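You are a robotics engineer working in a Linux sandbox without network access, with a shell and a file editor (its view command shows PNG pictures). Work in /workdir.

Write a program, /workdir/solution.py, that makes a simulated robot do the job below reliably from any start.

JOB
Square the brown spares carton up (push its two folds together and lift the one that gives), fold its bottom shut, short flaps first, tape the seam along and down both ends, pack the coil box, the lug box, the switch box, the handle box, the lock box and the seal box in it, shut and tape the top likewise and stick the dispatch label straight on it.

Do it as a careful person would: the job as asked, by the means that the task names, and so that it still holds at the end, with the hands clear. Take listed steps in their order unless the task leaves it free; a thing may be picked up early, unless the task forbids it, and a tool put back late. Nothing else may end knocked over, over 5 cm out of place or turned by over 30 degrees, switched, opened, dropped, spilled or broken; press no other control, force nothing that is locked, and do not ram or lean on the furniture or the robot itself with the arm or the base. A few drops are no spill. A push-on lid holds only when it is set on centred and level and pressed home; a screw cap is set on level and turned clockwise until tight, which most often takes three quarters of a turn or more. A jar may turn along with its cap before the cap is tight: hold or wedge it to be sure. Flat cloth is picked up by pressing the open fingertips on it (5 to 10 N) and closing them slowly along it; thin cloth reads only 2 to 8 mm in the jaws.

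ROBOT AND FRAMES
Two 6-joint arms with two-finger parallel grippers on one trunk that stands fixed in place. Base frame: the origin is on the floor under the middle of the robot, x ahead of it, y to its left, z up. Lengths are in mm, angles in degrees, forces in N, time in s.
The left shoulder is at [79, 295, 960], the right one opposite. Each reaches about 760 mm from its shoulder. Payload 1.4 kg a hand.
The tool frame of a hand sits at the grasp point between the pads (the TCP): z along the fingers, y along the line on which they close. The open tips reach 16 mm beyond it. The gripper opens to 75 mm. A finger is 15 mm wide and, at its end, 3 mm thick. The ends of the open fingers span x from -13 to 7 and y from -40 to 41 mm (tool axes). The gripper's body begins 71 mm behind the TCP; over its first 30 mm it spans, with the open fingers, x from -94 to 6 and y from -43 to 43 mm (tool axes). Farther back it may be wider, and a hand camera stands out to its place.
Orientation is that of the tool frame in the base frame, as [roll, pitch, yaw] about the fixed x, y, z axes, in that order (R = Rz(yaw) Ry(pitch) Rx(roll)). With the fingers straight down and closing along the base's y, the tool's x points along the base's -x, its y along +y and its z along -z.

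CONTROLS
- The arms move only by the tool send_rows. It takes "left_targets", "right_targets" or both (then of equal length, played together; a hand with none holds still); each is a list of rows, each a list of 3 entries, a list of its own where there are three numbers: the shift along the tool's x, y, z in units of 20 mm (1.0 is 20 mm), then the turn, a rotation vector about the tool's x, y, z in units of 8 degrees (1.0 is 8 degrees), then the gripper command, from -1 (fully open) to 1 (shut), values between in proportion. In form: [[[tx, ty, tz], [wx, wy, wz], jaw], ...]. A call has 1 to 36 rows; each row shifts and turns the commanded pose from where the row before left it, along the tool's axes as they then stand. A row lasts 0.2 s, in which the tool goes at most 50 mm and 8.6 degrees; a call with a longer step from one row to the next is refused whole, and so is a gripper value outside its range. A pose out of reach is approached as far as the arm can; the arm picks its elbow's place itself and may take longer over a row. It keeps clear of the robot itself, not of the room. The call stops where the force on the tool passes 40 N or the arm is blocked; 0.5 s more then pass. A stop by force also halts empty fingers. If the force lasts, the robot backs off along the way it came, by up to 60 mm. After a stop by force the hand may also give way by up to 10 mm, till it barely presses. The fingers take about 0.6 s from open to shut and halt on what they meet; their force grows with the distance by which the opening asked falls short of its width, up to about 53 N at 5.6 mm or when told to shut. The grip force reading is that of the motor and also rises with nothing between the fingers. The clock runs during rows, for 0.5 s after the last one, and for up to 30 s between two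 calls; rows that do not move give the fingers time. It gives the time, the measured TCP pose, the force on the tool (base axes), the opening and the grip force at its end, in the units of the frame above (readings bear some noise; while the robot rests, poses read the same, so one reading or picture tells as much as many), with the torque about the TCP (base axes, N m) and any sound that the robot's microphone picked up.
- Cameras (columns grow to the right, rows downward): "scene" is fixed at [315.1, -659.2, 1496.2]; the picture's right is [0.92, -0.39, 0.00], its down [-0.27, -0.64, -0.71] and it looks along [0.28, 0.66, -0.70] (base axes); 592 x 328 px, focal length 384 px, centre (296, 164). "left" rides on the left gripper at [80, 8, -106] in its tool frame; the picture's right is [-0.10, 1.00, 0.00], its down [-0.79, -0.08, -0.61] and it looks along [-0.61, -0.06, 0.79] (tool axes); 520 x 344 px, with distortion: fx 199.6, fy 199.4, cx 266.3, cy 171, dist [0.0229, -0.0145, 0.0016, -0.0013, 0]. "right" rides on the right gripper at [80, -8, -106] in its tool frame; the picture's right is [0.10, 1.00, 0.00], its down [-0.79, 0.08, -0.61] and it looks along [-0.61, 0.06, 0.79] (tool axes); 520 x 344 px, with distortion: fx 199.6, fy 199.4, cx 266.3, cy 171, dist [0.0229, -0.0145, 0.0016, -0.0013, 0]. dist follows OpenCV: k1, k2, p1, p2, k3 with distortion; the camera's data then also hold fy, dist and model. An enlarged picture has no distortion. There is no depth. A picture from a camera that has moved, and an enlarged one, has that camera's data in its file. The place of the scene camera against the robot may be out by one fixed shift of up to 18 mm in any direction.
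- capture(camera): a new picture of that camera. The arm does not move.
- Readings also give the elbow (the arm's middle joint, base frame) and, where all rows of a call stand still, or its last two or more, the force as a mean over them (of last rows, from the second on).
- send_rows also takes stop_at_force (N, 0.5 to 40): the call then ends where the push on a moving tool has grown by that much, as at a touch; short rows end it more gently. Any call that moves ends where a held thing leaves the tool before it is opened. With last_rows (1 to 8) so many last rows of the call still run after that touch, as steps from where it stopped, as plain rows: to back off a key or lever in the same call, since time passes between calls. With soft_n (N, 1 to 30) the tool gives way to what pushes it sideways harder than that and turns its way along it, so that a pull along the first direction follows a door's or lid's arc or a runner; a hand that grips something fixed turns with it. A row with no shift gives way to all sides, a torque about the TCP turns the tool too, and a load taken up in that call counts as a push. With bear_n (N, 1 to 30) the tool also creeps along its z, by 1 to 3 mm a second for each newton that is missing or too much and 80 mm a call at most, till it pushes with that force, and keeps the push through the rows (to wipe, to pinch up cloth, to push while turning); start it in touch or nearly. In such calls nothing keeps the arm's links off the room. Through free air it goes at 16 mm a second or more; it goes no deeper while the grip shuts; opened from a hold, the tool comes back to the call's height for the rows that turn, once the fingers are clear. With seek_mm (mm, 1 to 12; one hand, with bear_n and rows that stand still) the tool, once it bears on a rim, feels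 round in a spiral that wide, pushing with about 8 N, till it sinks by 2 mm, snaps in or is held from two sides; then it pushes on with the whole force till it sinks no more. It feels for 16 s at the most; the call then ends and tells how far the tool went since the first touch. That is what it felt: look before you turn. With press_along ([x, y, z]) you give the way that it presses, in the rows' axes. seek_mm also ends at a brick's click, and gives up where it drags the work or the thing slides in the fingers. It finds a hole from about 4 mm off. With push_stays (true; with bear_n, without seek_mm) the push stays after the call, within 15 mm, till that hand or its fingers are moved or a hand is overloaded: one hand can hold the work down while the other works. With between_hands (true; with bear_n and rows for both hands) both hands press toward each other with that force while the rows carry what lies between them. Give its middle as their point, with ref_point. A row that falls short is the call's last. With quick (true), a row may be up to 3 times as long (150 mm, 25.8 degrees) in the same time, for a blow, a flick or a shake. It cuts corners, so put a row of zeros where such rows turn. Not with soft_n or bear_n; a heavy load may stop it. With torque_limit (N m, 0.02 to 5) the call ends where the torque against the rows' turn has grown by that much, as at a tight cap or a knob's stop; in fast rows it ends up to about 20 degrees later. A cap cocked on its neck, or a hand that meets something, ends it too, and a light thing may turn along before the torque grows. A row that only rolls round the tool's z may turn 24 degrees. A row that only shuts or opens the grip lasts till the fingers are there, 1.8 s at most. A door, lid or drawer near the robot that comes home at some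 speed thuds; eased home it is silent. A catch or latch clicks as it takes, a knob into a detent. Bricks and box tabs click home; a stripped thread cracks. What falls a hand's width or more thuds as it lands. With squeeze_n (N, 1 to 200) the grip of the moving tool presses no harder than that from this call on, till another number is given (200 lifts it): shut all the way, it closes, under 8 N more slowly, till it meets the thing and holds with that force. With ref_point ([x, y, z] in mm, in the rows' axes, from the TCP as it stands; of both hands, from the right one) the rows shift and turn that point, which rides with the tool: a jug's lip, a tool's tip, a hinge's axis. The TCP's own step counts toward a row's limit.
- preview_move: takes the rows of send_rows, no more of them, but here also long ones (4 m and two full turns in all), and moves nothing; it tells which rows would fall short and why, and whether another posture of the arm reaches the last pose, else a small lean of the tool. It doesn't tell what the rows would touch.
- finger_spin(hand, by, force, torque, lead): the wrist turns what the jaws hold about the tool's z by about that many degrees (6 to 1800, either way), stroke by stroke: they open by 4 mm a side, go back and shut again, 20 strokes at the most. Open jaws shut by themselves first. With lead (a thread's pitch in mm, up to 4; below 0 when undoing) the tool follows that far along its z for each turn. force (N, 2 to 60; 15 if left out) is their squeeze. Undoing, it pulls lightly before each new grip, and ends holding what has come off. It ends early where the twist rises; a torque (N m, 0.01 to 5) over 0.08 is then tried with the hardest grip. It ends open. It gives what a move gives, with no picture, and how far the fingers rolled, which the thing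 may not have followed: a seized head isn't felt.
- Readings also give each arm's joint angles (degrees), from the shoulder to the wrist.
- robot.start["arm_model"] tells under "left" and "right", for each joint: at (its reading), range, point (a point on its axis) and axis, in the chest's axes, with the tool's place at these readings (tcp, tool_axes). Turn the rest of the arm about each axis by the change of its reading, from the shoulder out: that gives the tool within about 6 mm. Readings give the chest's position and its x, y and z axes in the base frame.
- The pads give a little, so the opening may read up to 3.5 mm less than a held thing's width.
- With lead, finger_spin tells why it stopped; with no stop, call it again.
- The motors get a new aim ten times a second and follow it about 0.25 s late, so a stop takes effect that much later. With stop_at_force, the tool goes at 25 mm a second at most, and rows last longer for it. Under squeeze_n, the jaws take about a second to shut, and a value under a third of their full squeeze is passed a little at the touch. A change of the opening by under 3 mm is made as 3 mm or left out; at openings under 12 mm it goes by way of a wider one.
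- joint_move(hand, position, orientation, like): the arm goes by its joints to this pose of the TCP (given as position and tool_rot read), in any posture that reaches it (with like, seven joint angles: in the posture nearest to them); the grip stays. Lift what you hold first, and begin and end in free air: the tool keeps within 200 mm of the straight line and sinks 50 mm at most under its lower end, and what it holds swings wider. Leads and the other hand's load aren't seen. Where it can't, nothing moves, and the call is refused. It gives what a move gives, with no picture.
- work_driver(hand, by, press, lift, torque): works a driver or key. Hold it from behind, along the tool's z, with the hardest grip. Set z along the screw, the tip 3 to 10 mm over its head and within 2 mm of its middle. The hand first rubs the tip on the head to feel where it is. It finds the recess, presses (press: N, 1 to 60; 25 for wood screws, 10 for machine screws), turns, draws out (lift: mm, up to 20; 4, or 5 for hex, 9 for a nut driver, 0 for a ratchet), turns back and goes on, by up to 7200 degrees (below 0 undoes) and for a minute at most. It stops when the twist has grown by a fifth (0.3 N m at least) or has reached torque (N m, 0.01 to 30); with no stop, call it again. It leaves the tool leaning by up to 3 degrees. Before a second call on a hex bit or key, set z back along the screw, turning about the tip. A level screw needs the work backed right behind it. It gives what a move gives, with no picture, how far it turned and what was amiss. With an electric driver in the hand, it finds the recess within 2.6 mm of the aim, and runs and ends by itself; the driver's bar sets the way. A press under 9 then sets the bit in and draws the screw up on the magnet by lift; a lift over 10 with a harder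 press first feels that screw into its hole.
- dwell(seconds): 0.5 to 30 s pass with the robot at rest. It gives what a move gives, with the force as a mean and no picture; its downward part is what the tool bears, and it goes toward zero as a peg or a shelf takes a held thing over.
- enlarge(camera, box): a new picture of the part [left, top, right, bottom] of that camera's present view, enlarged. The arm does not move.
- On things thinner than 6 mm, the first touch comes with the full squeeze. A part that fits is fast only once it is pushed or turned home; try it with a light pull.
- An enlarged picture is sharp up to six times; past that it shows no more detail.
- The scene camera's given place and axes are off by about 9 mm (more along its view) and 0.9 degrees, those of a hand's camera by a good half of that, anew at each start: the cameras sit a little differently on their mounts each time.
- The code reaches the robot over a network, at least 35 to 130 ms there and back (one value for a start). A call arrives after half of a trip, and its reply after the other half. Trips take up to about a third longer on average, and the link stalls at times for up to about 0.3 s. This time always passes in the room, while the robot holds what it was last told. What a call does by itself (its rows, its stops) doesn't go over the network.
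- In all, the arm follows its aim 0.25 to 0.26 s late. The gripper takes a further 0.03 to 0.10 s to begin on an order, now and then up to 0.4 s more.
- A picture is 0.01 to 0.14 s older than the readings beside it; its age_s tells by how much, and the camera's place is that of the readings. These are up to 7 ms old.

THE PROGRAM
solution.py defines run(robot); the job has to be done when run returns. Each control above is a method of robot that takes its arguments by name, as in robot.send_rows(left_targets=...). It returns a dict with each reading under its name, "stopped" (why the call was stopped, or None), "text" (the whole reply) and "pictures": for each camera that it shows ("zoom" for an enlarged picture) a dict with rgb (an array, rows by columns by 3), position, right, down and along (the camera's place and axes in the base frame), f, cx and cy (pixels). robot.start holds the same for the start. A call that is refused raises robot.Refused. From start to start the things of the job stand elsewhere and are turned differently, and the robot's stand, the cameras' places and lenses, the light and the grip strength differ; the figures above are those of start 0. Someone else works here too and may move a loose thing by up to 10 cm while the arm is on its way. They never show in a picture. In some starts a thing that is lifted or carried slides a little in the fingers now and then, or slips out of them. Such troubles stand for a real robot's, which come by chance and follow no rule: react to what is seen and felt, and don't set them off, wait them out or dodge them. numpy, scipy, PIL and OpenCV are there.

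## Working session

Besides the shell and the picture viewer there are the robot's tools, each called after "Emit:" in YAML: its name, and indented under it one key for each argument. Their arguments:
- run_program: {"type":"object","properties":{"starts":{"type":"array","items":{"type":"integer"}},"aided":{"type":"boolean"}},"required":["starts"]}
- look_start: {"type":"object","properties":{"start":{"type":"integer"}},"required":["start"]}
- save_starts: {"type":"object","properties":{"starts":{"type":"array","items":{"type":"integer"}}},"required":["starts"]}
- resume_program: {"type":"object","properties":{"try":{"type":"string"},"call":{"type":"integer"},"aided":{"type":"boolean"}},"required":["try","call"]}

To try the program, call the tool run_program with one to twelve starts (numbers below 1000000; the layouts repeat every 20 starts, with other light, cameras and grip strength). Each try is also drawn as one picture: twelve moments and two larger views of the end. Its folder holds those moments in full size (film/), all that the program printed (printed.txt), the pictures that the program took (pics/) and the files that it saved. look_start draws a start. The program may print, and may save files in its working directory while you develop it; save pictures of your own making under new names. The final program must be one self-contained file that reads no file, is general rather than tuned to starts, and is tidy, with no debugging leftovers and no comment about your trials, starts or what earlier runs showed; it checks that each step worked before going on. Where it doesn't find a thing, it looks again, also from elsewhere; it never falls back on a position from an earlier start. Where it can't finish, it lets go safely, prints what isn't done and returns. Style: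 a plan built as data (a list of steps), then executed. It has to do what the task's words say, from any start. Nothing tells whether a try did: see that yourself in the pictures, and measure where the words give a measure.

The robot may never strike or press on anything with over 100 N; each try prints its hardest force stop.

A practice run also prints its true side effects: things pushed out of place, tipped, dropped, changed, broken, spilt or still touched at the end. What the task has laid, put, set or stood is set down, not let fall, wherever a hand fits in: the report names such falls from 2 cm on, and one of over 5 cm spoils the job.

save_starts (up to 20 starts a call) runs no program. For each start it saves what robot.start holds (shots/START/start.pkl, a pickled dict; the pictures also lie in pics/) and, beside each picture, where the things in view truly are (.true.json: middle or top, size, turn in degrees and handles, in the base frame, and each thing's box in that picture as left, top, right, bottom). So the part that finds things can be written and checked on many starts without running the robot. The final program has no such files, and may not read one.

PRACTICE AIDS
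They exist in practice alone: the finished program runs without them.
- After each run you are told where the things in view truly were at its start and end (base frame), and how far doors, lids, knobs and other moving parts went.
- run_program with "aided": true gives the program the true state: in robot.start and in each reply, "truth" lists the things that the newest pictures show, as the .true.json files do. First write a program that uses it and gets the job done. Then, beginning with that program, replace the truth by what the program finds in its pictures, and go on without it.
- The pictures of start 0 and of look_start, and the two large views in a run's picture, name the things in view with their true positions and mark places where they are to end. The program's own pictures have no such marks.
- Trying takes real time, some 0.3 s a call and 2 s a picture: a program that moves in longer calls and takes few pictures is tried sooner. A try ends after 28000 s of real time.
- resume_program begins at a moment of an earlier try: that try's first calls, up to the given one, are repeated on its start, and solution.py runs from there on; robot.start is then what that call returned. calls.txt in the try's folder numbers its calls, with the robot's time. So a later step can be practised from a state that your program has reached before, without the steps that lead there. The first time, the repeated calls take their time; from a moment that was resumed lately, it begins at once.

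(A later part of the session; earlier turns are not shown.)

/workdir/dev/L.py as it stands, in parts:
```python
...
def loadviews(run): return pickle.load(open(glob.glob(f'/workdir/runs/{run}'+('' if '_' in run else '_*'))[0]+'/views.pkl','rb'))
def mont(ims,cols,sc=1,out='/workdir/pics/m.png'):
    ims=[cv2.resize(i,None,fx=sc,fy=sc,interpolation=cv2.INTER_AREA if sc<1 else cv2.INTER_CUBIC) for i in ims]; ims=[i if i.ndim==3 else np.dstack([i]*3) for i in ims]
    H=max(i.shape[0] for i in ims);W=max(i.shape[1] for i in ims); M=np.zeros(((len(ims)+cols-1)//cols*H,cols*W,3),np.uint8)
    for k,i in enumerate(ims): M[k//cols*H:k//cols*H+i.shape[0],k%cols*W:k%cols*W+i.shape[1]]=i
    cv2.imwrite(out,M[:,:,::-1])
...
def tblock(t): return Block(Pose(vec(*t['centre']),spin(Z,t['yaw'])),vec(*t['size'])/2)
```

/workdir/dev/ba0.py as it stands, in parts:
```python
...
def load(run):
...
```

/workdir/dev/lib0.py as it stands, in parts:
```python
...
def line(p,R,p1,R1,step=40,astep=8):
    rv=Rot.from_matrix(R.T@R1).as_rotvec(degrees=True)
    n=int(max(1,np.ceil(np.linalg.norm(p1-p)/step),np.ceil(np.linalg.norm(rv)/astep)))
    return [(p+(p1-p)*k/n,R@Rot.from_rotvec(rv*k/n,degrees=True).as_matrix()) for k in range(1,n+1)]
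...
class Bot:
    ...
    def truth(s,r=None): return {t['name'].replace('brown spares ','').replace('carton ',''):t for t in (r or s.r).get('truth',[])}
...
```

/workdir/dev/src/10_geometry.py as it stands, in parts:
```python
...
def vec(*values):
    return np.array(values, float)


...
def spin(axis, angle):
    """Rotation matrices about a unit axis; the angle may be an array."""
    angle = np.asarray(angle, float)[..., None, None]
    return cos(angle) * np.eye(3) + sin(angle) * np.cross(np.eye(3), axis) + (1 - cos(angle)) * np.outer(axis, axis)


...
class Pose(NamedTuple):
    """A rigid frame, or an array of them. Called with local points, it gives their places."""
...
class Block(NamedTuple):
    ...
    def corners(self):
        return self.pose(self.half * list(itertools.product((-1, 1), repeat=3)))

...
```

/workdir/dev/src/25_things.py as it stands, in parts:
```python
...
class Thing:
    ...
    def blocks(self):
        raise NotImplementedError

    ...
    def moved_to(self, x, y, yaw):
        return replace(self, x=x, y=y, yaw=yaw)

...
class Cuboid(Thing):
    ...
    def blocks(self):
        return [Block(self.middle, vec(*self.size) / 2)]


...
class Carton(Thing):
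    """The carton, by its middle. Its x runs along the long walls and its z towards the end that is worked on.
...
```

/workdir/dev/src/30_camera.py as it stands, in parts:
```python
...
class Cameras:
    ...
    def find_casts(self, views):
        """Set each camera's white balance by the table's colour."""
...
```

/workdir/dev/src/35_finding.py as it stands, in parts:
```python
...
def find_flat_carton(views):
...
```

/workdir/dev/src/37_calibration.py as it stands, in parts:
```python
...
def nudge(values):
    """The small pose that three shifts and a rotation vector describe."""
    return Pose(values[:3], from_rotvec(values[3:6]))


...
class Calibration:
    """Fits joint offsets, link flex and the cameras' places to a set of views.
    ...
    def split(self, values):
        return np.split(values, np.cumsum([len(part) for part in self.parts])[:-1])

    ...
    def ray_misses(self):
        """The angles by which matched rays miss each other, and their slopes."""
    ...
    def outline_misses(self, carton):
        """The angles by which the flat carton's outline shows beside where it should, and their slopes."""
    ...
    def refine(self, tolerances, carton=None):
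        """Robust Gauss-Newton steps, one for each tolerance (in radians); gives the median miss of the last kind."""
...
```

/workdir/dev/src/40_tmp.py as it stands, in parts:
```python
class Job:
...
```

```bash
cd /workdir/dev; cat b.py tail.py L.py f1.py; cat /tmp/a.py; sed -n 1,200p dry2.py
```

```text
"b.py EXP [RUN CALL] : build a dev solution.py"
import sys,glob,base64,zlib
src=''.join(open(f).read() for f in sorted(glob.glob('/workdir/dev/src/*.py')))
if sys.argv[1]=='final': out=src.rstrip()+'\n'
else:
    res=None
    if len(sys.argv)>2:
        d=glob.glob(f'/workdir/runs/{sys.argv[2]}'+('' if '_' in sys.argv[2] else '_*'))[0]; res=(int(sys.argv[3]),base64.b64encode(zlib.compress(open(f'{d}/state{sys.argv[3]}.pkl','rb').read())))
    out="__name__='L';"+src+f'RESUME={res!r}\n'+open('/workdir/dev/tail.py').read()+open(f'/workdir/dev/{sys.argv[1]}.py').read()
compile(out,'s','exec'); open('/workdir/solution.py','w').write(out)
# ---- dev harness
import sys,types,pickle,base64,zlib,time,traceback
np.set_printoptions(precision=1,suppress=True,linewidth=170)
def I(v): return '('+','.join('%d'%round(x) for x in v)+')'
_m=types.ModuleType('L'); _m.__dict__.update(globals()); sys.modules['L']=_m
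Rig.__getstate__=lambda s:{k:v for k,v in s.__dict__.items() if k not in('robot','reply')}
TRUTH={}; FRESH={}; LOG=[]; LOGF=open('log.txt','w',buffering=1); VIEWS=[]
def log(*a): print(*a,file=LOGF)
class Spy:
    def __init__(s,r,n): s.r=r; s.start=r.start; s.Refused=r.Refused; s.n=n; s.t=0; s.see(r.start)
    def see(s,r):
        T={t['name'].replace('brown spares ','').replace('carton ',''):t for t in r.get('truth',[])}; TRUTH.update(T); FRESH.update(T); return T
    def __getattr__(s,k):
        def f(**kw):
            s.n+=1; r=getattr(s.r,k)(**kw)
            if k in('send_rows','dwell'): FRESH.clear()
            T=s.see(r); s.t=r.get('t',s.t)
            ex={a:v for a,v in r.items() if not a.startswith(('left_','right_','chest')) and a not in('text','t','truth','pictures','arm_model') and 'joints allow' not in a and 'stopped in' not in a and 'so far' not in a and v is not None}
            if ex and k in('send_rows','dwell'): log('  !!',s.n,s.t,str(ex)[:200])
            LOG.append((s.n,k,{a:v for a,v in r.items() if a not in('text','pictures','truth')},T)); return r
        return f
def st():
    T=FRESH
    return ' '.join('%s=%d'%(''.join(w[0] for w in k.split()[:2]),t['now']) for k,t in sorted(T.items()) if 'now' in t and k!='back wall' and abs(t['now'])>=1 and not(k=='right wall' and 'left wall' in T))+(' c%s %d %d'%(I(T['carton']['centre']),T['carton']['yaw'],T['carton']['tilt']) if 'carton' in T else '')
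def show(rig,tag=''):
    log(tag,'#%d'%rig.robot.n,*['%s%s e%s F%s g%d'%(a.name[0],I(a.pose.p),I(a.pose.p-a.aim.pose.p),I(rig.reply[a.name+'_ft_force']),rig.opening(a)) for a in rig.arms],st())
_take=Cameras.take
def _spy_take(s,*a,**k):
    v=_take(s,*a,**k); v.n=s.rig.robot.n; VIEWS.append(v); return v
Cameras.take=_spy_take
def checkpoint(job,tag=''):
    job.rig.wait(.5); n=job.rig.robot.n; pickle.dump((job,TRUTH),open(f'state{n}.pkl','wb')); log('CHECKPOINT',n,tag,'t',job.rig.robot.t)
def dump(name,x): pickle.dump(x,open(name+'.pkl','wb'))
def run(robot):
    robot=Spy(robot,RESUME[0] if RESUME else 0)
    if RESUME:
        job,T=pickle.loads(zlib.decompress(base64.b64decode(RESUME[1]))); TRUTH.update({**T,**TRUTH}); job.rig.robot=robot; job.rig.note(robot.start)
    else: job=Job(robot)
    try: experiment(job)
    except Exception as e: log(traceback.format_exc()); print('EXC',repr(e)[:200])
    dump('log',LOG); dump('views',(VIEWS,TRUTH,job))
import glob,pickle,json,sys,os,time
exec(compile(''.join(open(f).read() for f in sorted(glob.glob('/workdir/dev/src/*.py'))),'src','exec'))
np.set_printoptions(precision=1,suppress=True,linewidth=170)
def I(v): return '('+','.join('%d'%round(x) for x in v)+')'
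def loadviews(run): return pickle.load(open(glob.glob(f'/workdir/runs/{run}'+('' if '_' in run else '_*'))[0]+'/views.pkl','rb'))
def mont(ims,cols,sc=1,out='/workdir/pics/m.png'):
    ims=[cv2.resize(i,None,fx=sc,fy=sc,interpolation=cv2.INTER_AREA if sc<1 else cv2.INTER_CUBIC) for i in ims]; ims=[i if i.ndim==3 else np.dstack([i]*3) for i in ims]
    H=max(i.shape[0] for i in ims);W=max(i.shape[1] for i in ims); M=np.zeros(((len(ims)+cols-1)//cols*H,cols*W,3),np.uint8)
    for k,i in enumerate(ims): M[k//cols*H:k//cols*H+i.shape[0],k%cols*W:k%cols*W+i.shape[1]]=i
    cv2.imwrite(out,M[:,:,::-1])
EDG=[(a,b) for a in range(8) for b in range(a) if bin(a^b).count('1')==1]
def draw(v,blocks,k=1,col=(255,0,0),im=None):
    im=cv2.resize(v.rgb,None,fx=k,fy=k,interpolation=cv2.INTER_CUBIC) if im is None else im
    for b in blocks:
        if (v.pose.local(b.corners())[:,2]<10).any(): continue
        P=(((v.project(b.corners())+.5)*k-.5)*16).round().astype(int)
        for i,j in EDG: cv2.line(im,tuple(map(int,P[i])),tuple(map(int,P[j])),col,1,cv2.LINE_AA,4)
    return im
def tblock(t): return Block(Pose(vec(*t['centre']),spin(Z,t['yaw'])),vec(*t['size'])/2)
def experiment(job):
    rig=job.rig; views=[]; blocks=[Block.between((0,-2000,0),(2000,2000,TABLE+90))]
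    for arm in rig.arms:
        arm.gap=0
        for q in SURVEY:
            rig.swing(arm,q*vec(-arm.side,1,1,1,-arm.side,-arm.side),blocks); views.append(job.cameras.take(arm))
    v=job.cameras.take(); views.append(v); H,W=v.shape
    for x,y in zip(*grid((.15,.5),(.1,.5))): views.append(job.cameras.take(box=(x*W,y*H,(x+.45)*W,(y+.45)*H)))
    t=time.process_time(); n=job.cameras.calibrate(views); log(n,time.process_time()-t,*[(a.offset,round(a.flex,3)) for a in rig.arms]); checkpoint(job)
import sys; sys.path.insert(0,'/workdir/dev')
from L import *
for s in (0,1,9):
    V,T,job=loadviews(f'030_start{s}'); r=lambda:0; r.start=pickle.load(open(f'shots/{s}/start.pkl','rb')); j=Job(r)
    for a,b in zip(job.rig.arms,j.rig.arms): a.mount=b.mount
    job.cameras.gains={}; t0=time.time(); c=Calibration(job.cameras,V); m=c.refine((.12,.08,.05,.03,.02,.012,.008,.006,.005,.005)); job.cameras.find_casts(V)
    t=T['carton']; tc=vec(*t['centre'])+75*spin(Z,t['yaw'])@X
    def rep(m):
        k=find_flat_carton(V); print(s,round(m*200,2),vec(k.x-tc[0],k.y-tc[1],k.yaw-t['yaw']),*[(a.offset,round(a.flex,3)) for a in job.rig.arms],round(time.time()-t0,1)); return k
    k=rep(m); k=rep(c.refine((.02,.012,.008,.005,.005,.005),k))
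    edge,l,r=find_table(V); card=find_card(V,edge); gun=find_gun(V); feeder,label=find_feeder(V,edge); print(edge,l,r,card,time.time()-t0)
    for n,th,off in(('blue tape gun',gun,vec(-37.5,-9.5,0)),('label feeder',feeder,ZERO),('dispatch label',label,ZERO)): print('  ',n,(th.foot(off)-T[n]['centre'])[:2],th.yaw-T[n]['yaw'])
    P=np.stack([MAP_X,MAP_Y,MAP_X*0+760,MAP_X*0],-1)[:,:,None]
    region=(clearance(P,gun.blocks()+feeder.blocks())>5)&(MAP_X>edge)&(MAP_Y<l)&(MAP_X<card.x)
    for n in BOXES:
        b=find_box(V,n,region); t=T[n+' box']; print('  ',n,(b.foot.p-t['centre'])[:2],wrap(b.yaw-t['yaw'],180),b.size==BOXES[n][1],end='')
    print(time.time()-t0)
"kinematic dry run: dry2.py START [RUN CALL]"
import sys,runpy,pickle,json,glob,os,numpy as np
from scipy.spatial.transform import Rotation as Rot
i=int(sys.argv[1])
class Fake:
    class Refused(Exception): pass
    def __init__(s):
        s.start=pickle.load(open(f'/workdir/shots/{i%20}/start.pkl','rb'))
        if len(sys.argv)>2:
            d=glob.glob(f'/workdir/runs/{sys.argv[2]}_start{i}')[0]; e=[e for e in pickle.load(open(d+'/log.pkl','rb')) if e[0]==int(sys.argv[3])][0]; s.start.update(e[2])
        s.r=dict(s.start)
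    def send_rows(s,**k):
        s.r=dict(s.r)
        for h in('left','right'):
            rows=k.get(h+'_targets')
            if not rows: continue
            p=np.array(s.r[h+'_position']);R=Rot.from_euler('xyz',s.r[h+'_tool_rot'],degrees=True)
            for t,w,j in rows:
                assert np.linalg.norm(t)<=2.5 and np.linalg.norm(w)<=1.075 and abs(j)<=1,(t,w,j)
                p=p+R.apply(np.array(t)*20);R=R*Rot.from_rotvec(np.array(w)*8,degrees=True)
            s.r[h+'_position']=list(p);s.r[h+'_tool_rot']=list(R.as_euler('xyz',degrees=True)); s.r[h+'_finger_gap']=37.5*(1-j); n=len(rows)
        s.r['t']=round(s.r['t']+.6+.2*n,1)
        return s.r
    def dwell(s,**k): return s.r
    def capture(s,camera): return s.r
    def enlarge(s,camera,box): return {'pictures':{'zoom':s.start['pictures'][camera]}}
os.makedirs('/tmp/dry',exist_ok=True); os.chdir('/tmp/dry')
runpy.run_path('/workdir/solution.py')['run'](Fake())
```

View /workdir/start0/pics/000_scene.png

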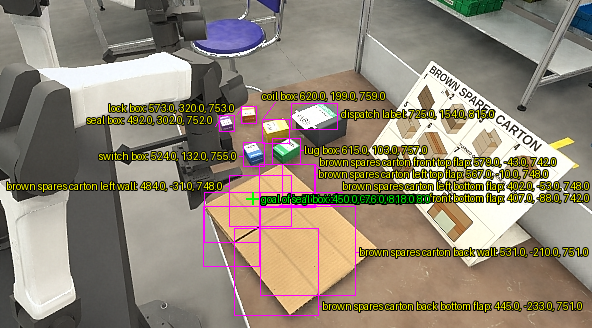

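```bash
cd /workdir; cat > /tmp/b.py <<'E'
import sys; sys.path.insert(0,'/workdir/dev')
from L import *
for s in (0,1,9):
    V,T,job=loadviews(f'030_start{s}'); r=lambda:0; r.start=pickle.load(open(f'shots/{s}/start.pkl','rb')); j=Job(r)
    for a,b in zip(job.rig.arms,j.rig.arms): a.mount=b.mount
    job.cameras.gains={}; t0=time.time(); c=Calibration(job.cameras,V); m=c.refine((.12,.08,.05,.03,.02,.012,.008,.006,.005,.005)); job.cameras.find_casts(V)
    t=T['carton']; tc=vec(*t['centre'])+75*spin(Z,t['yaw'])@X
    k=find_flat_carton(V); c.refine((.02,.012,.008,.005,.005,.005),k)
    def rep():
        sc,l,r,ca,*b=c.split(c.values); miss=c.ray_misses()[0]
        print(s,'scene',sc,'\n  L',l,'\n  R',r,'\n  prior',((c.values/c.spread)**2).sum().round(1),'inl',(abs(miss)<.005).sum(),len(miss),np.median(abs(miss[abs(miss)<.01]))*200, 'out',np.median(abs(c.outline_misses(k)[0]))*200)
    rep()
    own=c.split(np.arange(len(c.values)))[3]
    cur=vec(k.x,k.y,k.yaw)+c.values[own]; k=k.moved_to(tc[0],tc[1],t['yaw']); c.values[own]=cur-vec(k.x,k.y,k.yaw); c.spread[own]=(.1,.1,.02)
    c.refine((.02,.012,.008,.005,.005,.005),k); rep()
    print(r.start['chest position'],r.start['chest axes'])
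E
python3 /tmp/b.py
```

```text
0 scene [-19.    5.1 -22.   -0.    0.9   1.7] 
  L [-1.4 -0.5  0.2  0.1 -0.1  1.8  1.9 -2.5  0.7  0.2 -0.4 -0.3 -0. ] 
  R [-1.6  0.7 -0.5  5.   0.3 -1.5 -2.8  0.5  1.5  0.1  0.3  0.3 -0. ] 
  prior 66.9 inl 3072 5941 0.17263899778120614 out 0.14344027234616158
0 scene [ -1.3  -4.5 -12.8   0.1   0.2   0.2] 
  L [ 0.2 -0.6 -0.   0.1 -0.1  1.8  1.6 -2.9  0.6  0.3 -0.3 -0.3 -0. ] 
  R [-0.4  3.9 -4.9  5.5  0.6 -1.8 -2.6 -1.6  1.6  0.5  0.2  0.2 -0. ] 
  prior 122.5 inl 3017 5941 0.19520085884191385 out 0.29020163427166634
[-0.0, 0.1, 960.1] [[1.0, -0.0002, 0.0], [0.0002, 1.0, 0.0], [0.0, 0.0, 1.0]]
1 scene [ -3.9  -0.4 -15.   -0.2  -0.1   0.4] 
  L [-0.3 -1.6  0.7 -1.1  1.1 -3.4  4.4 -0.  -5.  -0.3  0.6  0.2 -0. ] 
  R [ 0.2  0.2 -0.5 -1.1 -1.3 -2.4 -6.2  1.2  4.4 -0.3  0.2  0.3 -0. ] 
  prior 47.4 inl 2320 5294 0.15566043010634287 out 0.13194822437069934
1 scene [ -3.7  -3.8 -16.7  -0.5  -0.    0.6] 
  L [-0.3 -1.6  0.5 -0.8  1.2 -3.2  4.4  0.  -6.1 -0.4  0.6  0.2  0. ] 
  R [ 0.4 -0.2 -0.2 -0.7 -1.3 -1.9 -6.8  1.8  5.1 -0.4  0.3  0.4 -0. ] 
  prior 61.7 inl 2322 5294 0.16905295340835394 out 0.20107185911644077
[-0.1, 0.1, 959.9] [[1.0, -0.0002, 0.0], [0.0002, 1.0, 0.0], [0.0, 0.0, 1.0]]
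9 scene [-12.2  -3.4   3.1  -0.   -0.2   1. ] 
  L [-0.5  0.4 -0.5  0.1 -0.   1.7  5.1 -0.2  4.1  0.3  0.1 -0.1 -0. ] 
  R [-0.6 -0.1 -0.1  2.3  0.1 -0.5  0.5  3.9 -4.2 -0.1 -0.3 -0.3 -0. ] 
  prior 44.7 inl 2347 5012 0.1431310573469323 out 0.1503818781350173
9 scene [-2.4 -5.5  6.3  0.1 -0.5  0.1] 
  L [ 0.3  0.1 -0.4 -0.1 -0.   1.7  4.6 -0.5  4.2  0.4  0.1 -0.  -0. ] 
  R [-0.   0.9 -1.7  2.2  0.1 -0.7  0.6  2.7 -2.7  0.2 -0.3 -0.3 -0. ] 
  prior 95.1 inl 2342 5012 0.15743270990765001 out 0.16397835998764265
[0.1, -0.0, 960.1] [[1.0, -0.0002, 0.0], [0.0002, 1.0, 0.0], [0.0, 0.0, 1.0]]
```

```bash
cd /workdir; cat > /tmp/b.py <<'E'
import sys; sys.path.insert(0,'/workdir/dev')
from L import *
class C2(Calibration):
    ARM=Calibration.ARM+[5,5,5,.5,.5]
    def view_pose(self,number,values):
        P=super().view_pose(number,values); v=self.views[number]
        if v.arm is None: return P
        own=self.split(values)[1 if v.arm.side>0 else 2]
        return Pose(v.arm.base)@nudge(np.r_[own[13:],0])@Pose(-v.arm.base)@P
for s in (0,1,9):
    V,T,job=loadviews(f'030_start{s}'); r=lambda:0; r.start=pickle.load(open(f'shots/{s}/start.pkl','rb')); j=Job(r)
    for a,b in zip(job.rig.arms,j.rig.arms): a.mount=b.mount
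    job.cameras.gains={}; t0=time.time(); c=C2(job.cameras,V); m=c.refine((.12,.08,.05,.03,.02,.012,.008,.006,.005,.005)); job.cameras.find_casts(V)
    t=T['carton']; tc=vec(*t['centre'])+75*spin(Z,t['yaw'])@X
    k=find_flat_carton(V); c.refine((.02,.012,.008,.005,.005,.005),k)
    def rep():
        sc,l,r,ca,*b=c.split(c.values); miss=c.ray_misses()[0]
        print(s,'scene',sc,vec(k.x,k.y,k.yaw)+ca-vec(*tc[:2],t['yaw']),'\n  L',l,'\n  R',r,'\n  prior',((c.values/c.spread)**2).sum().round(1),'inl',(abs(miss)<.005).sum(),len(miss),np.median(abs(miss[abs(miss)<.01]))*200, 'out',np.median(abs(c.outline_misses(k)[0]))*200)
    rep()
    own=c.split(np.arange(len(c.values)))[3]
    cur=vec(k.x,k.y,k.yaw)+c.values[own]; k=k.moved_to(tc[0],tc[1],t['yaw']); c.values[own]=cur-vec(k.x,k.y,k.yaw); c.spread[own]=(.1,.1,.02)
    c.refine((.02,.012,.008,.005,.005,.005),k); rep()
E
python3 /tmp/b.py
```

```text
0 scene [ -9.8  -3.1 -13.1  -0.    0.2   0.7] [-10.8  -0.1  -0.7] 
  L [-0.1 -0.1  0.   0.1  0.   1.9  1.7 -2.5  1.   0.2 -0.3 -0.3 -0.  -6.  -0.7 -1.9 -0.2 -0.4] 
  R [-0.3  0.9 -0.3  5.   0.3 -1.5 -2.8  0.9  1.5  0.1  0.3  0.3 -0.   9.5  1.5 -1.8 -0.  -0.5] 
  prior 53.1 inl 3069 5941 0.169502350633459 out 0.13404934534539814
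0 scene [ 3.1 -6.3 -9.6 -0.  -0.   0.2] [-0.  0. -0.] 
  L [ 0.6 -0.1  0.   0.1  0.   1.9  1.7 -2.7  1.3  0.2 -0.4 -0.3 -0.  -0.7 -5.4 -1.7 -0.2 -0.4] 
  R [ 0.2  1.  -0.4  5.   0.3 -1.6 -2.7  0.8  1.6  0.1  0.3  0.3 -0.  21.4 -2.7 -1.7 -0.  -0.5] 
  prior 66.4 inl 3071 5941 0.16903150958643678 out 0.1261506461446672
1 scene [ -1.9  -2.  -14.2  -0.3  -0.2   0.5] [ 5.6 -4.6  0.5] 
  L [-0.3 -0.9  1.1 -1.6  1.2 -3.4  4.  -0.3 -4.8 -0.4  0.6  0.2  0.  -0.5 -1.6  1.7 -0.2 -0.7] 
  R [ 0.2  0.6 -0.4 -1.2 -1.4 -2.4 -6.1  1.1  5.4 -0.4  0.2  0.3 -0.   0.8 -0.5 -0.8  0.1 -0.6] 
  prior 45.6 inl 2314 5294 0.14813661674264234 out 0.1211490258967416
1 scene [ -3.4   1.  -17.8  -0.3  -0.1   0.8] [ 0. -0.  0.] 
  L [-0.6 -1.   1.  -1.5  1.2 -3.3  4.  -0.3 -4.9 -0.4  0.6  0.2  0.  -1.8  4.4  1.3 -0.1 -0.7] 
  R [-0.2  0.5 -0.4 -1.1 -1.4 -2.3 -6.2  1.2  5.5 -0.3  0.2  0.3 -0.  -4.4  6.8 -1.   0.1 -0.7] 
  prior 51.4 inl 2311 5294 0.15136420476898768 out 0.11707353811893864
9 scene [-6.9 -2.2  5.4  0.1 -0.4  0.6] [-7.5 -1.5 -0.5] 
  L [-0.2  0.8 -0.4 -0.1  0.   1.7  4.9 -0.6  4.8  0.2  0.1 -0.1 -0.  -1.9 -0.4 -0.  -0.1 -0.5] 
  R [-0.1  0.6  0.   2.3 -0.  -0.3  0.5  3.7 -2.5 -0.3 -0.3 -0.2  0.   2.9 -2.1 -1.5  0.2 -1.1] 
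  prior 34.2 inl 2351 5012 0.1372866632734456 out 0.12665205479472247
9 scene [-0.5 -4.8  8.8  0.1 -0.5  0.2] [-0.  0. -0.] 
  L [ 0.3  0.8 -0.4 -0.1  0.   1.7  5.  -0.6  4.9  0.2  0.1 -0.1 -0.  -0.3 -2.5 -0.  -0.1 -0.5] 
  R [ 0.5  0.7 -0.   2.3 -0.  -0.3  0.5  3.6 -2.4 -0.3 -0.3 -0.2  0.   9.9 -4.4 -1.4  0.2 -1.2] 
  prior 39.1 inl 2350 5012 0.137961344736539 out 0.12682683499022535
```

```bash
cd /workdir/dev; for f in e5 e7 s1; do echo "## $f"; cat $f.py; done
```

```text
## e5
def run(robot):
    b=Bot(robot)
    c=V(429,-77,740); yaw=-92
    u=rot(Z,yaw)@X; v=rot(Z,yaw)@Y
    P=lambda a,bb,z: c+a*u+bb*v+z*Z
    def snap(): b.zoom('scene',P(0,0,80),700)
    b.go('left',b.cmd['left'][0]+V(0,30,60)); b.jaw['left']=0; b.jgo('left',V(330,220,960),down(-50,30)); b.cap('left')
    def at(th): return P(85+150*cs(th)[0],0,21+150*cs(th)[1])
    RR=down(60,0); b.jaw['right']=1
    b.go('right',at(77)+30*Z+30*u,RR); b.go('right',at(77)+30*Z); b.go('right',*loaded('right',at(77),RR,-5*Z-1*u),step=12); b.show('right')
    for th in (90,110,130,148,130,110,92):
        b.go('right',*loaded('right',at(th),RR,-5*Z-1*u),step=10); b.show('right',th)
    b.go('right',at(92)+40*Z,RR,step=15); b.show('right'); b.jgo('right',V(350,-330,950),down(30,20)); b.cap('right'); b.cap('scene')
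    T=b.truth(b.last); c=V(*T['carton']['centre'][:2],740); yaw=T['carton']['yaw']; u=rot(Z,yaw)@X; v=rot(Z,yaw)@Y
    def hands(o,phi,F,out=0):
        r=[]
        for h,n in(('left',u),('right',-u)):
            c_,s_=cs(phi); d=v*s_-Z*c_; R=frame(n*.62+d*.78,x=-(v*c_+Z*s_))
            r.append(loaded(h,o-n*(114+out)-R[:,2]*15,R,n*F))
        return r
    o=P(-25,0,77); b.jaw={'left':1,'right':1}
    L,R=hands(o+20*Z,55,0,40); b.play({'left':b.jpath('left',*L),'right':b.jpath('right',*R)})
    b.both(*hands(o,55,0,10),15); b.both(*hands(o,55,4),8); b.show('left'); b.show('right')
    for phi,z in((55,100),(35,150),(15,160),(-5,160),(-20,150)):
        b.both(*hands(P(-25,0,z+15),phi,4),15,4); b.show('right')
    snap(); b.both(*hands(P(-25,0,149),-20,4),5); b.show('right'); b.both(*hands(P(-25,0,149),-20,0,30),8); b.show('right'); snap(); b.cap('right')
    b.grip('left',0,1)
## e7
def run(robot):
    b=Bot(robot)
    c=V(499,-76,866); yaw=-93
    u=rot(Z,yaw)@X; v=rot(Z,yaw)@Y
    P=lambda a,bb,z: c+a*u+bb*v+z*Z
    def snap(): b.zoom('scene',P(0,0,0),600)
    L,R=b.cmd['left'],b.cmd['right']
    def sq(o,phi,F,out=0):
        r=[]
        for h,n in(('left',u),('right',-u)):
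            c_,s_=cs(phi); d=v*s_-Z*c_; R=frame(n*.62+d*.78,x=-(v*c_+Z*s_))
            r.append(loaded(h,o-n*(114+out)-R[:,2]*15,R,n*F))
        return r
    b.both(*sq(c,45,0,45)); b.both(*sq(c,45,3),8); c=V(455,-40,866); b.both(*sq(c,45,3),8); b.both(*sq(c,45,0,45),10); b.cap('scene'); b.grip('left',0,1); b.show('left')
    T=b.truth(); yaw=T['carton']['yaw']; u=rot(Z,yaw)@X; v=rot(Z,yaw)@Y
    if robot.__class__.__name__!='Fake': c=np.array(T['carton']['centre'])+76*v
    def hands(al,F=3,out=0,up=0):
        r=[]
        for h,n in(('left',u),('right',-u)):
            c_,s_=cs(al); d=unit(n+.45*v); R=lean(-d,-(50-al*.12)); f=n*c_-Z*s_
            r.append(tipload(h,P(0,10,47)-n*108+55*(Z*c_+n*s_)-f*(4+out)+up*Z,R,f*F))
        return r
    b.both(*hands(0,0,60)); b.both(*hands(0,0,10),15); b.cap('scene')
    for al in (20,50,80,100,120,140,150):
        b.both(*hands(al),8); b.show('left',al); print(I(b.r['right_ft_force']))
    snap()
    for al in (120,90): b.both(*hands(al,0),8)
    b.both(*hands(80,0,0,80),10); b.show('left')
    for T in (10,30,60):
        b.both(*hands(60,0),10)
        for al in (90,120,150): b.both(*hands(al),8)
        for k in range(max(1,T//30)): robot.dwell(seconds=min(T,30))
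        b.show('left')
        for al in (120,90): b.both(*hands(al,0),8)
        b.both(*hands(80,0,0,80),10); b.show('left',T)
    b.cap('left');b.grip('left',0,1)
## s1
import sys; sys.path.insert(0,'dev')
import lib0; from lib0 import *
def ev(cx,cy,yaw,pit,gx,L0=-12,L1=42,verbose=0):
    lib0.GRIP=V(gx,-27,-3); lib0.GR=down(180,pit); u=rot(Z,yaw)@X; m=[]
    for zc in (866,790):
        for a,z,L in((150,-5,L0),(123,68,L0/2),(0,68,10),(-123,68,L1*.7),(-123,-5,L1),(-170,-5,L1)):
            w=gunpose(V(cx,cy,zc+z)+a*u,-u,L); m.append(margin('right',*w))
            if verbose: print(zc,a,z,I(w[0]),ik('right',*w))
    return min(m)
if __name__=='__main__':
  for cx in (400,490):
    for yaw in (0,-15,-30,-45):
        print(cx,yaw,' | '.join('cy%d '%cy+' '.join('%3d'%max(-9,ev(cx,cy,yaw,pit,-85)) for pit in(-35,-15,0,15,35)) for cy in (100,0,-100,-200)))
```

```bash
cd /workdir/dev; grep -n "^def \|^class " lib0.py; sed -n '/^def takegun/,/^def [a-z]*(/p;/^def gunpose/,/^def [a-z]*(/p' lib0.py; for f in e13 e15; do echo "## $f"; cat $f.py; done
```

```text
5:def unit(v): v=np.asarray(v,float); return v/np.linalg.norm(v)
6:def R_of(rpy): return Rot.from_euler('xyz',rpy,degrees=True).as_matrix()
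7:def rot(axis,deg): return Rot.from_rotvec(unit(axis)*deg,degrees=True).as_matrix()
9:def pose(r,h): return np.array(r[h+'_position'],float),R_of(r[h+'_tool_rot'])
10:def down(yaw=0,pitch=0):
13:def frame(z,x=None,y=None):
23:def ik(h,p,R):
36:def fk(h,q,full=False):
43:def margin(h,p,R):
46:def joints(r,h):
49:def line(p,R,p1,R1,step=40,astep=8):
54:def jac(h,q):
60:def loaded(h,p,R,F,T=(0,0,0)):
65:class Bot:
134:def I(v): return '('+','.join('%d'%round(x) for x in v)+')'
135:def lean(d,a): a=math.radians(a); return frame(d*math.sin(a)-Z*math.cos(a),x=d*math.cos(a)+Z*math.sin(a))
136:def cs(a): return math.cos(math.radians(a)),math.sin(math.radians(a))
137:def movebox(b,t,to,h='left'):
142:def gunpose(roller,d,lean_):
146:def gunload(roller,d,lean_,F,W=4.):
149:def rollerat(b): p,R=b.pose('right'); return p+R@GR.T@(ROLLER-GRIP)
150:def takegun(b,c,yaw):
157:def tipload(h,tip,R,F):
def gunpose(roller,d,lean_):
    "hand pose for the roller centre at `roller`, running along d, handle leaning forward by lean_"
    c,s=cs(lean_); gx=-(Z*c+d*s); gy=-(d*c-Z*s); G=np.column_stack([gx,gy,np.cross(gx,gy)])
    return roller+G@(GRIP-ROLLER),G@GR
def gunload(roller,d,lean_,F,W=4.):
def takegun(b,c,yaw):
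    G=rot(Z,yaw); o=np.array(c,float)+G@V(37.5,9.5,0); p=o+G@GRIP; R=G@down(0,10)
    b.jaw['right']=-1
    b.jgo('right',p+90*Z,R); b.go('right',p,step=20); b.grip('right',0,4,squeeze_n=200)
    G=rot(Z,32); p=o+G@GRIP-V(20,0,0); b.go('right',*loaded('right',p+4*Z,G@down(0,10),4*Z,G@V(0,-.36,0)),step=15); b.go('right',p,G@down(0,10),step=10); b.grip('right',75,3); p=b.pose('right')[0]; b.go('right',p+90*Z)
    p[2]=766; b.jgo('right',p+90*Z,G@GR); b.go('right',p,step=20); b.grip('right',0,4); b.show('right'); b.cap('right')
    b.go('right',p+150*Z,step=15); b.cap('right')
def tipload(h,tip,R,F):
## e13
def run(robot):
    b=Bot(robot); fake=robot.__class__.__name__=='Fake'
    c=V(500,-116,866); yaw=-66
    U=lambda: rot(Z,yaw)@X; W=lambda: rot(Z,yaw)@Y
    P=lambda a,bb,z: c+a*U()+bb*W()+z*Z
    loc=lambda p: I(rot(Z,-yaw)@(p-c))
    d=-U()
    def to(a,z,l,F,s=0,q=0):
        b.go('right',*gunload(P(a,s+1,z),d,l,F),step=10,astep=4)
        if not q: print(loc(rollerat(b)),I(rot(Z,-yaw)@b.r['right_ft_force']+4*Z))
    def snap(): b.zoom('scene',P(20,0,40),330)
    b.go('left',V(480,260,900)); to(-150,80,10,0*Z,q=1); to(-15,85,0,0*Z,q=1); to(-15,66,0,0*Z)
    for F in (2,3,4,5,6): to(-15,65,0,-F*Z)
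    snap(); to(-15,65,0,-2*Z); to(-45,65,0,-2*Z); snap(); to(-45,75,0,0*Z,q=1); to(-70,75,0,0*Z,q=1); to(-70,65,0,-7*Z); snap()
    to(-100,65,0,-7*Z); snap(); to(-50,65,0,-7*Z); to(30,65,0,-7*Z); snap(); to(80,65,0,-7*Z)
    R=lean(-U(),-45); H=lambda z,F: tipload('left',P(-68,0,52+z),R,-F*Z)
    b.jgo('left',*H(80,0)); b.go('left',*H(0,0),step=15); b.go('left',*H(0,20),step=15)
    to(103,65,-5,-6*Z); to(115,64,-5,-4*Z+1*d); to(122,55,-5,-2*Z+3*d); to(122,45,-5,6*d); to(122,20,-5,6*d); to(122,-10,-5,6*d); to(122,-30,-5,6*d); snap()
    for a in (135,150,165,180,195,210): to(a,-30,-5,0*Z)
    to(200,60,0,0*Z,-60); snap(); b.grip('right',0,1)
## e15
CAM={'left':(V(80,8,-106),np.array([[-.1,1,0],[-.79,-.08,-.61],[-.61,-.06,.79]])),'right':(V(80,-8,-106),np.array([[.1,1,0],[-.79,.08,-.61],[-.61,.06,.79]]))}
def run(robot):
    b=Bot(robot); rng=np.random.default_rng(1)
    park={'left':fk('left',V(55,5,95,60,0,0)),'right':fk('right',V(-15,-35,105,70,0,0))}
    b.play({h:b.jpath(h,*park[h]) for h in BASE}); pic=b.cap('scene'); b.cap('right'); b.grip('left',75,1)
    T=b.truth(); T.update(b.truth(b.last)); pickle.dump(T,open('truth.pkl','wb'))
    H,W=pic['rgb'].shape[:2]
    for i in range(2):
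        for j in range(2): robot.enlarge(camera='scene',box=[i*W/2,j*H/2,(i+1)*W/2,(j+1)*H/2])
    t=T.get('back wall'); c=V(*t['centre'])+V(0,70,0)
    for h in BASE:
        Q=[]
        while len(Q)<400:
            q=rng.uniform(V(-80,-30,40,-80,-60,-112),V(80,70,150,84,60,112)); p,R,J=fk(h,q,True)
            cam=p+R@CAM[h][0]; d=CAM[h][1]@R.T@(c-cam); sg=1 if h=='left' else -1
            if not(230<p[0]<520 and -150<sg*p[1]<520 and 860<p[2]<1050 and R[2,2]<-.45 and cam[2]>900 and cam[0]>200 and J[3][0]>200): continue
            if d[2]>0 and abs(d[0]/d[2])<.7 and -.55<d[1]/d[2]<.15: Q.append(q)
        S=[Q[0]]
        for k in range(21): S.append(max(Q,key=lambda q:min(np.linalg.norm((q-s)*V(2,1.5,1.5,1,1.5,.7)) for s in S)))
        q=ik(h,*b.cmd[h])
        while S:
            i=min(range(len(S)),key=lambda i:np.linalg.norm(S[i]-q)); q=S.pop(i)
            b.jgo(h,*fk(h,q)); b.grip(h,75 if len(S)%4 else 0,2); b.cap(h)
        b.jgo(h,*park[h])
```

```bash
cd /workdir; cat > dev/lay.py <<'E'
from L import *
def layout(s):
    T={}
    for f in glob.glob(f'/workdir/shots/{s}/**/*.true.json',recursive=True):
        d=json.load(open(f)); d=d if isinstance(d,list) else d.get('things',d.get('truth'))
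        for t in d: T[t['name'].replace('brown spares ','').replace('carton ','')]=t
    return T
if __name__=='__main__':
  ims=[]
  for s in range(20):
    T=layout(s); im=np.full((190,330,3),255,np.uint8)
    px=lambda P:np.int32(np.stack([(500-P[...,1])/4,(950-P[...,0])/4],-1))
    for y in range(-800,500,100): cv2.line(im,tuple(map(int,px(vec(200,y)))),tuple(map(int,px(vec(950,y)))),(120,120,255) if y==0 else (225,225,225))
    for x in range(200,950,100): cv2.line(im,tuple(map(int,px(vec(x,-820)))),tuple(map(int,px(vec(x,500)))),(120,120,255) if x==400 else (225,225,225))
    for n,t in T.items():
        if n=='carton': c=vec(*t['centre'])+75*spin(Z,t['yaw'])@X; B=Carton(c[0],c[1],t['yaw']).blocks(); col=(210,170,110)
        elif n=='blue tape gun': c=vec(*t['centre'])+spin(Z,t['yaw'])@vec(37.5,9.5,0); B=Gun(c[0],c[1],t['yaw']).blocks(); col=(0,0,255)
        elif n.endswith('box') or 'feeder' in n or 'card' in n: B=[tblock(t)]; col=(200,0,0) if 'box' in n else (60,60,60)
        else: continue
        for b in B: cv2.fillConvexPoly(im,cv2.convexHull(px(b.corners())),col)
    cv2.putText(im,str(s),(300,20),0,.5,(0,0,0)); cv2.rectangle(im,(0,0),(329,189),(0,0,0)); ims.append(im)
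  mont(ims,4)
E
cd dev; python3 lay.py
```

```text
(no output)
```

View /workdir/pics/m.png

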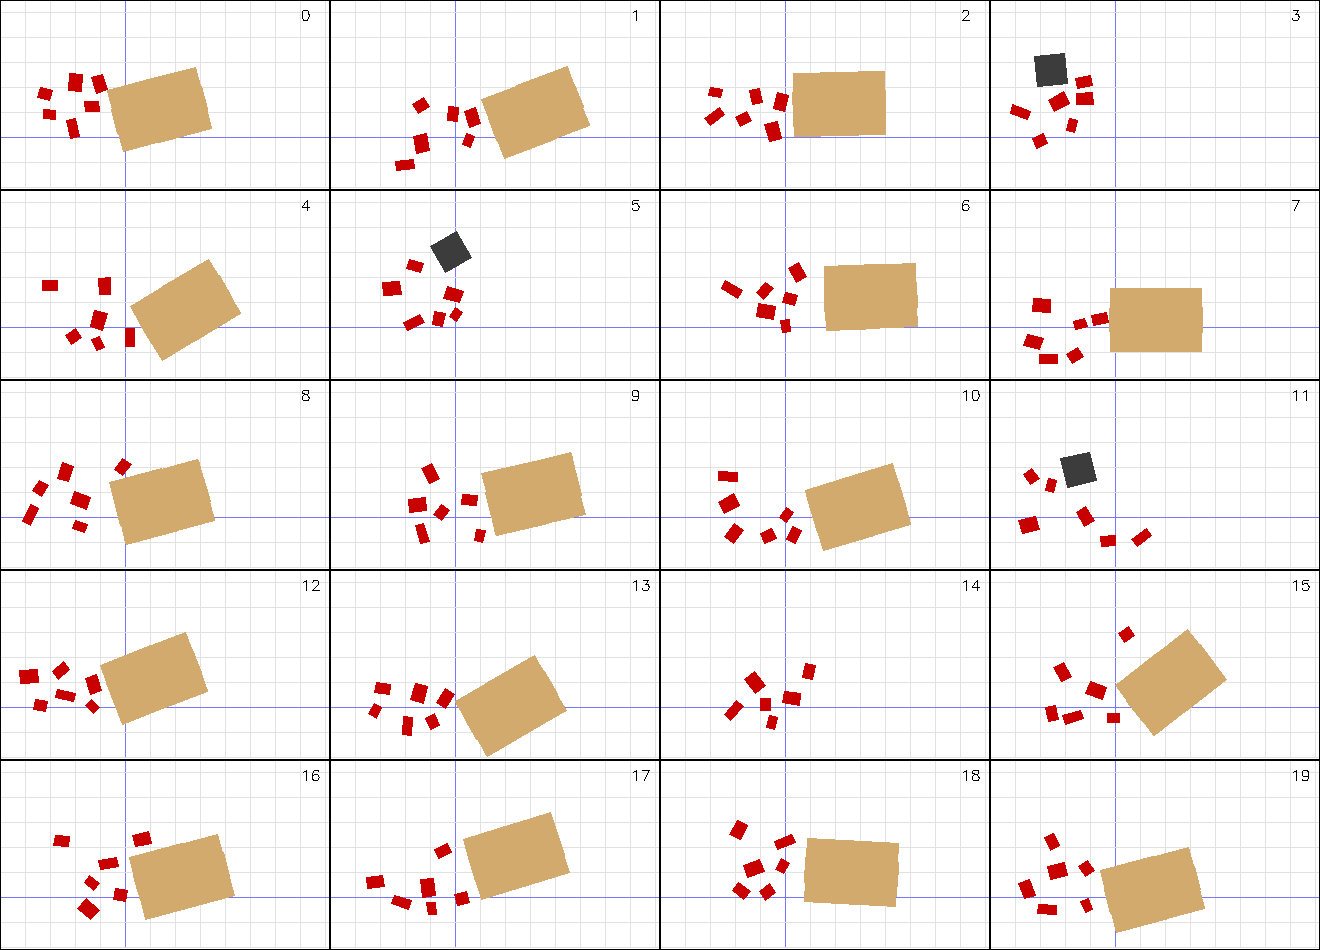

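```bash
cd /workdir/dev; for f in e4 e14; do echo "## $f"; cat $f.py; done; python3 - <<'E'
from L import *
V,T,job=loadviews('030_start0')
for v in V[-5:-2]: print(v.told.p,v.told.R[:,2]*100,v.focal,v.centre,v.shape)
for r in sorted(glob.glob('/workdir/runs/*/truth.pkl')):
    t=pickle.load(open(r,'rb')).get('blue tape gun'); print(r[14:26],t and (t['centre'],t['yaw']))
for s in (0,1,9): t=loadviews(f'030_start{s}')[1]['blue tape gun']; print(s,t['centre'],t['yaw'])
print([ (k,t) for k,t in T.items() if 'label' in k or k=='coil box' or 'goal of coil' in k])
E
```

```text
## e4
def run(robot):
    b=Bot(robot)
    takegun(b,(464,-546,769),10)
    b.jgo('right',*gunload(V(430,-330,800),Y,20,0*Z)); b.show('right'); b.cap('right'); print(rollerat(b))
    RL=down(-80,20); b.jgo('left',V(430,-10,830),RL); b.go('left',*loaded('left',V(430,-10,768),RL,-10*Z),step=15); b.show('left'); b.cap('left')
    def to(y,z,l,F): b.go('right',*gunload(V(430,y,z),Y,l,V(*F)),step=10,astep=4); b.show('right',I(rollerat(b)))
    to(-330,765,20,(0,0,0)); to(-330,765,20,(0,0,-8)); b.cap('right')
    for y in(-300,-260,-220,-180): to(y,765,20,(0,0,-8))
    b.cap('right'); b.zoom("scene",V(430,-230,790),400)
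    to(-180,765,20,(0,0,0)); to(-175,800,20,(0,0,0)); to(-170,830,20,(0,0,0));b.zoom("scene",rollerat(b)-30*Y,300)
    for l in (0,-15,-30,-45): to(-170,830,l,(0,0,0)); b.zoom("scene",rollerat(b)-30*Y,300)
    to(-150,870,-45,(0,0,0)); b.zoom("scene",rollerat(b)-30*Y,400); b.cap('scene')
## e14
def run(robot):
    b=Bot(robot); b.cap('scene'); b.cap('right'); b.jaw={'left':1,'right':1}; b.grip('left',0,1)
    def th():
        T=b.truth(); return T.get('left wall',T.get('right wall',{'now':-1}))['now']
    for k,(la,toe,gap) in enumerate(((57,30,0),(50,25,0),(45,25,0),(62,38,0),(52,12,0),(50,25,3),(38,0,3),(44,0,0),(40,25,0),(38,0,0))):
        T=b.truth(); c=np.array(T['carton']['centre']); c[2]=740; yaw=T['carton']['yaw']
        u=rot(Z,yaw)@X; v=rot(Z,yaw)@Y
        P=lambda a,bb,z: c+a*u+bb*v+z*Z
        RL=rot(Z,toe)@frame(u*cs(la)[1]-Z*cs(la)[0],x=-v); RR=rot(Z,-toe)@frame(-u*cs(la)[1]-Z*cs(la)[0],x=-v)
        H=lambda o,z,zr,F,N,Nr: (tipload('left',P(-112-o,0,z),RL,u*F-N*Z),tipload('right',P(262+o,0,zr),RR,-u*F-Nr*Z))
        b.jaw={h:1-gap/37.5 for h in BASE}
        L,R=H(25,40,40,0,0,0); b.play({'left':b.jpath('left',*L),'right':b.jpath('right',*R)})
        b.both(*H(20,2,2,0,0,0),15); b.both(*H(20,2,2,0,2,2),8); b.both(*H(0,2,2,7,2,2),8); t0=th()
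        b.both(*H(0,2,2,12,5,1),8)
        for F in range(12,38,3):
            b.both(*H(0,2,22,F,6,1),8)
            if th()>t0+.25: break
        print((la,toe,gap),t0,F,th(),I(b.r['left_position']),I(b.r['right_position']),I(b.r['left_ft_force']),I(b.r['right_ft_force']),b.r['right_finger_gap'])
        b.both(*H(0,2,3,5,0,0),12); b.both(*H(25,10,10,0,0,0),12)
        b.go('right',*tipload('right',P(280,0,40),RR,0*Z)); b.go('right',*tipload('right',P(200,0,15),RR,0*Z));  b.go('right',*tipload('right',P(200,0,10),RR,-4*Z)); b.go('right',*tipload('right',P(200,0,40),RR,0*Z))
[ 315.1 -659.2 1496.2] [ 28.   65.7 -69.9] [384.2 384.2] [295.5 163.5] (328, 592)
[ 315.1 -659.2 1496.2] [ 28.   65.7 -69.9] [853.8 853.8] [459.9 291.1] (328, 592)
[ 315.1 -659.2 1496.2] [ 28.   65.7 -69.9] [853.8 853.8] [459.9  -0.5] (328, 592)
029_start0/t None
029_start1/t None
029_start7/t None
0 [552.0, -575.0, 769.0] 22.0
1 [535.0, -622.0, 769.0] 5.0
9 [439.0, -743.0, 769.0] 18.0
[('coil box', {'name': 'coil box', 'centre': [620.0, 199.0, 759.0], 'size': [52.0, 70.0, 38.0], 'yaw': -93.0, 'tilt': 0, 'foot_top_z': [740.0, 778.0]}), ('dispatch label', {'name': 'dispatch label', 'centre': [725.0, 154.0, 815.0], 'size': [76.0, 114.0, 0.0], 'yaw': -79.0, 'tilt': 0, 'foot_top_z': [814.0, 816.0]}), ('label feeder', {'name': 'label feeder', 'centre': [751.0, 159.0, 777.0], 'size': [120.0, 118.0, 75.0], 'yaw': -79.0, 'tilt': 0, 'foot_top_z': [740.0, 815.0]})]
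```

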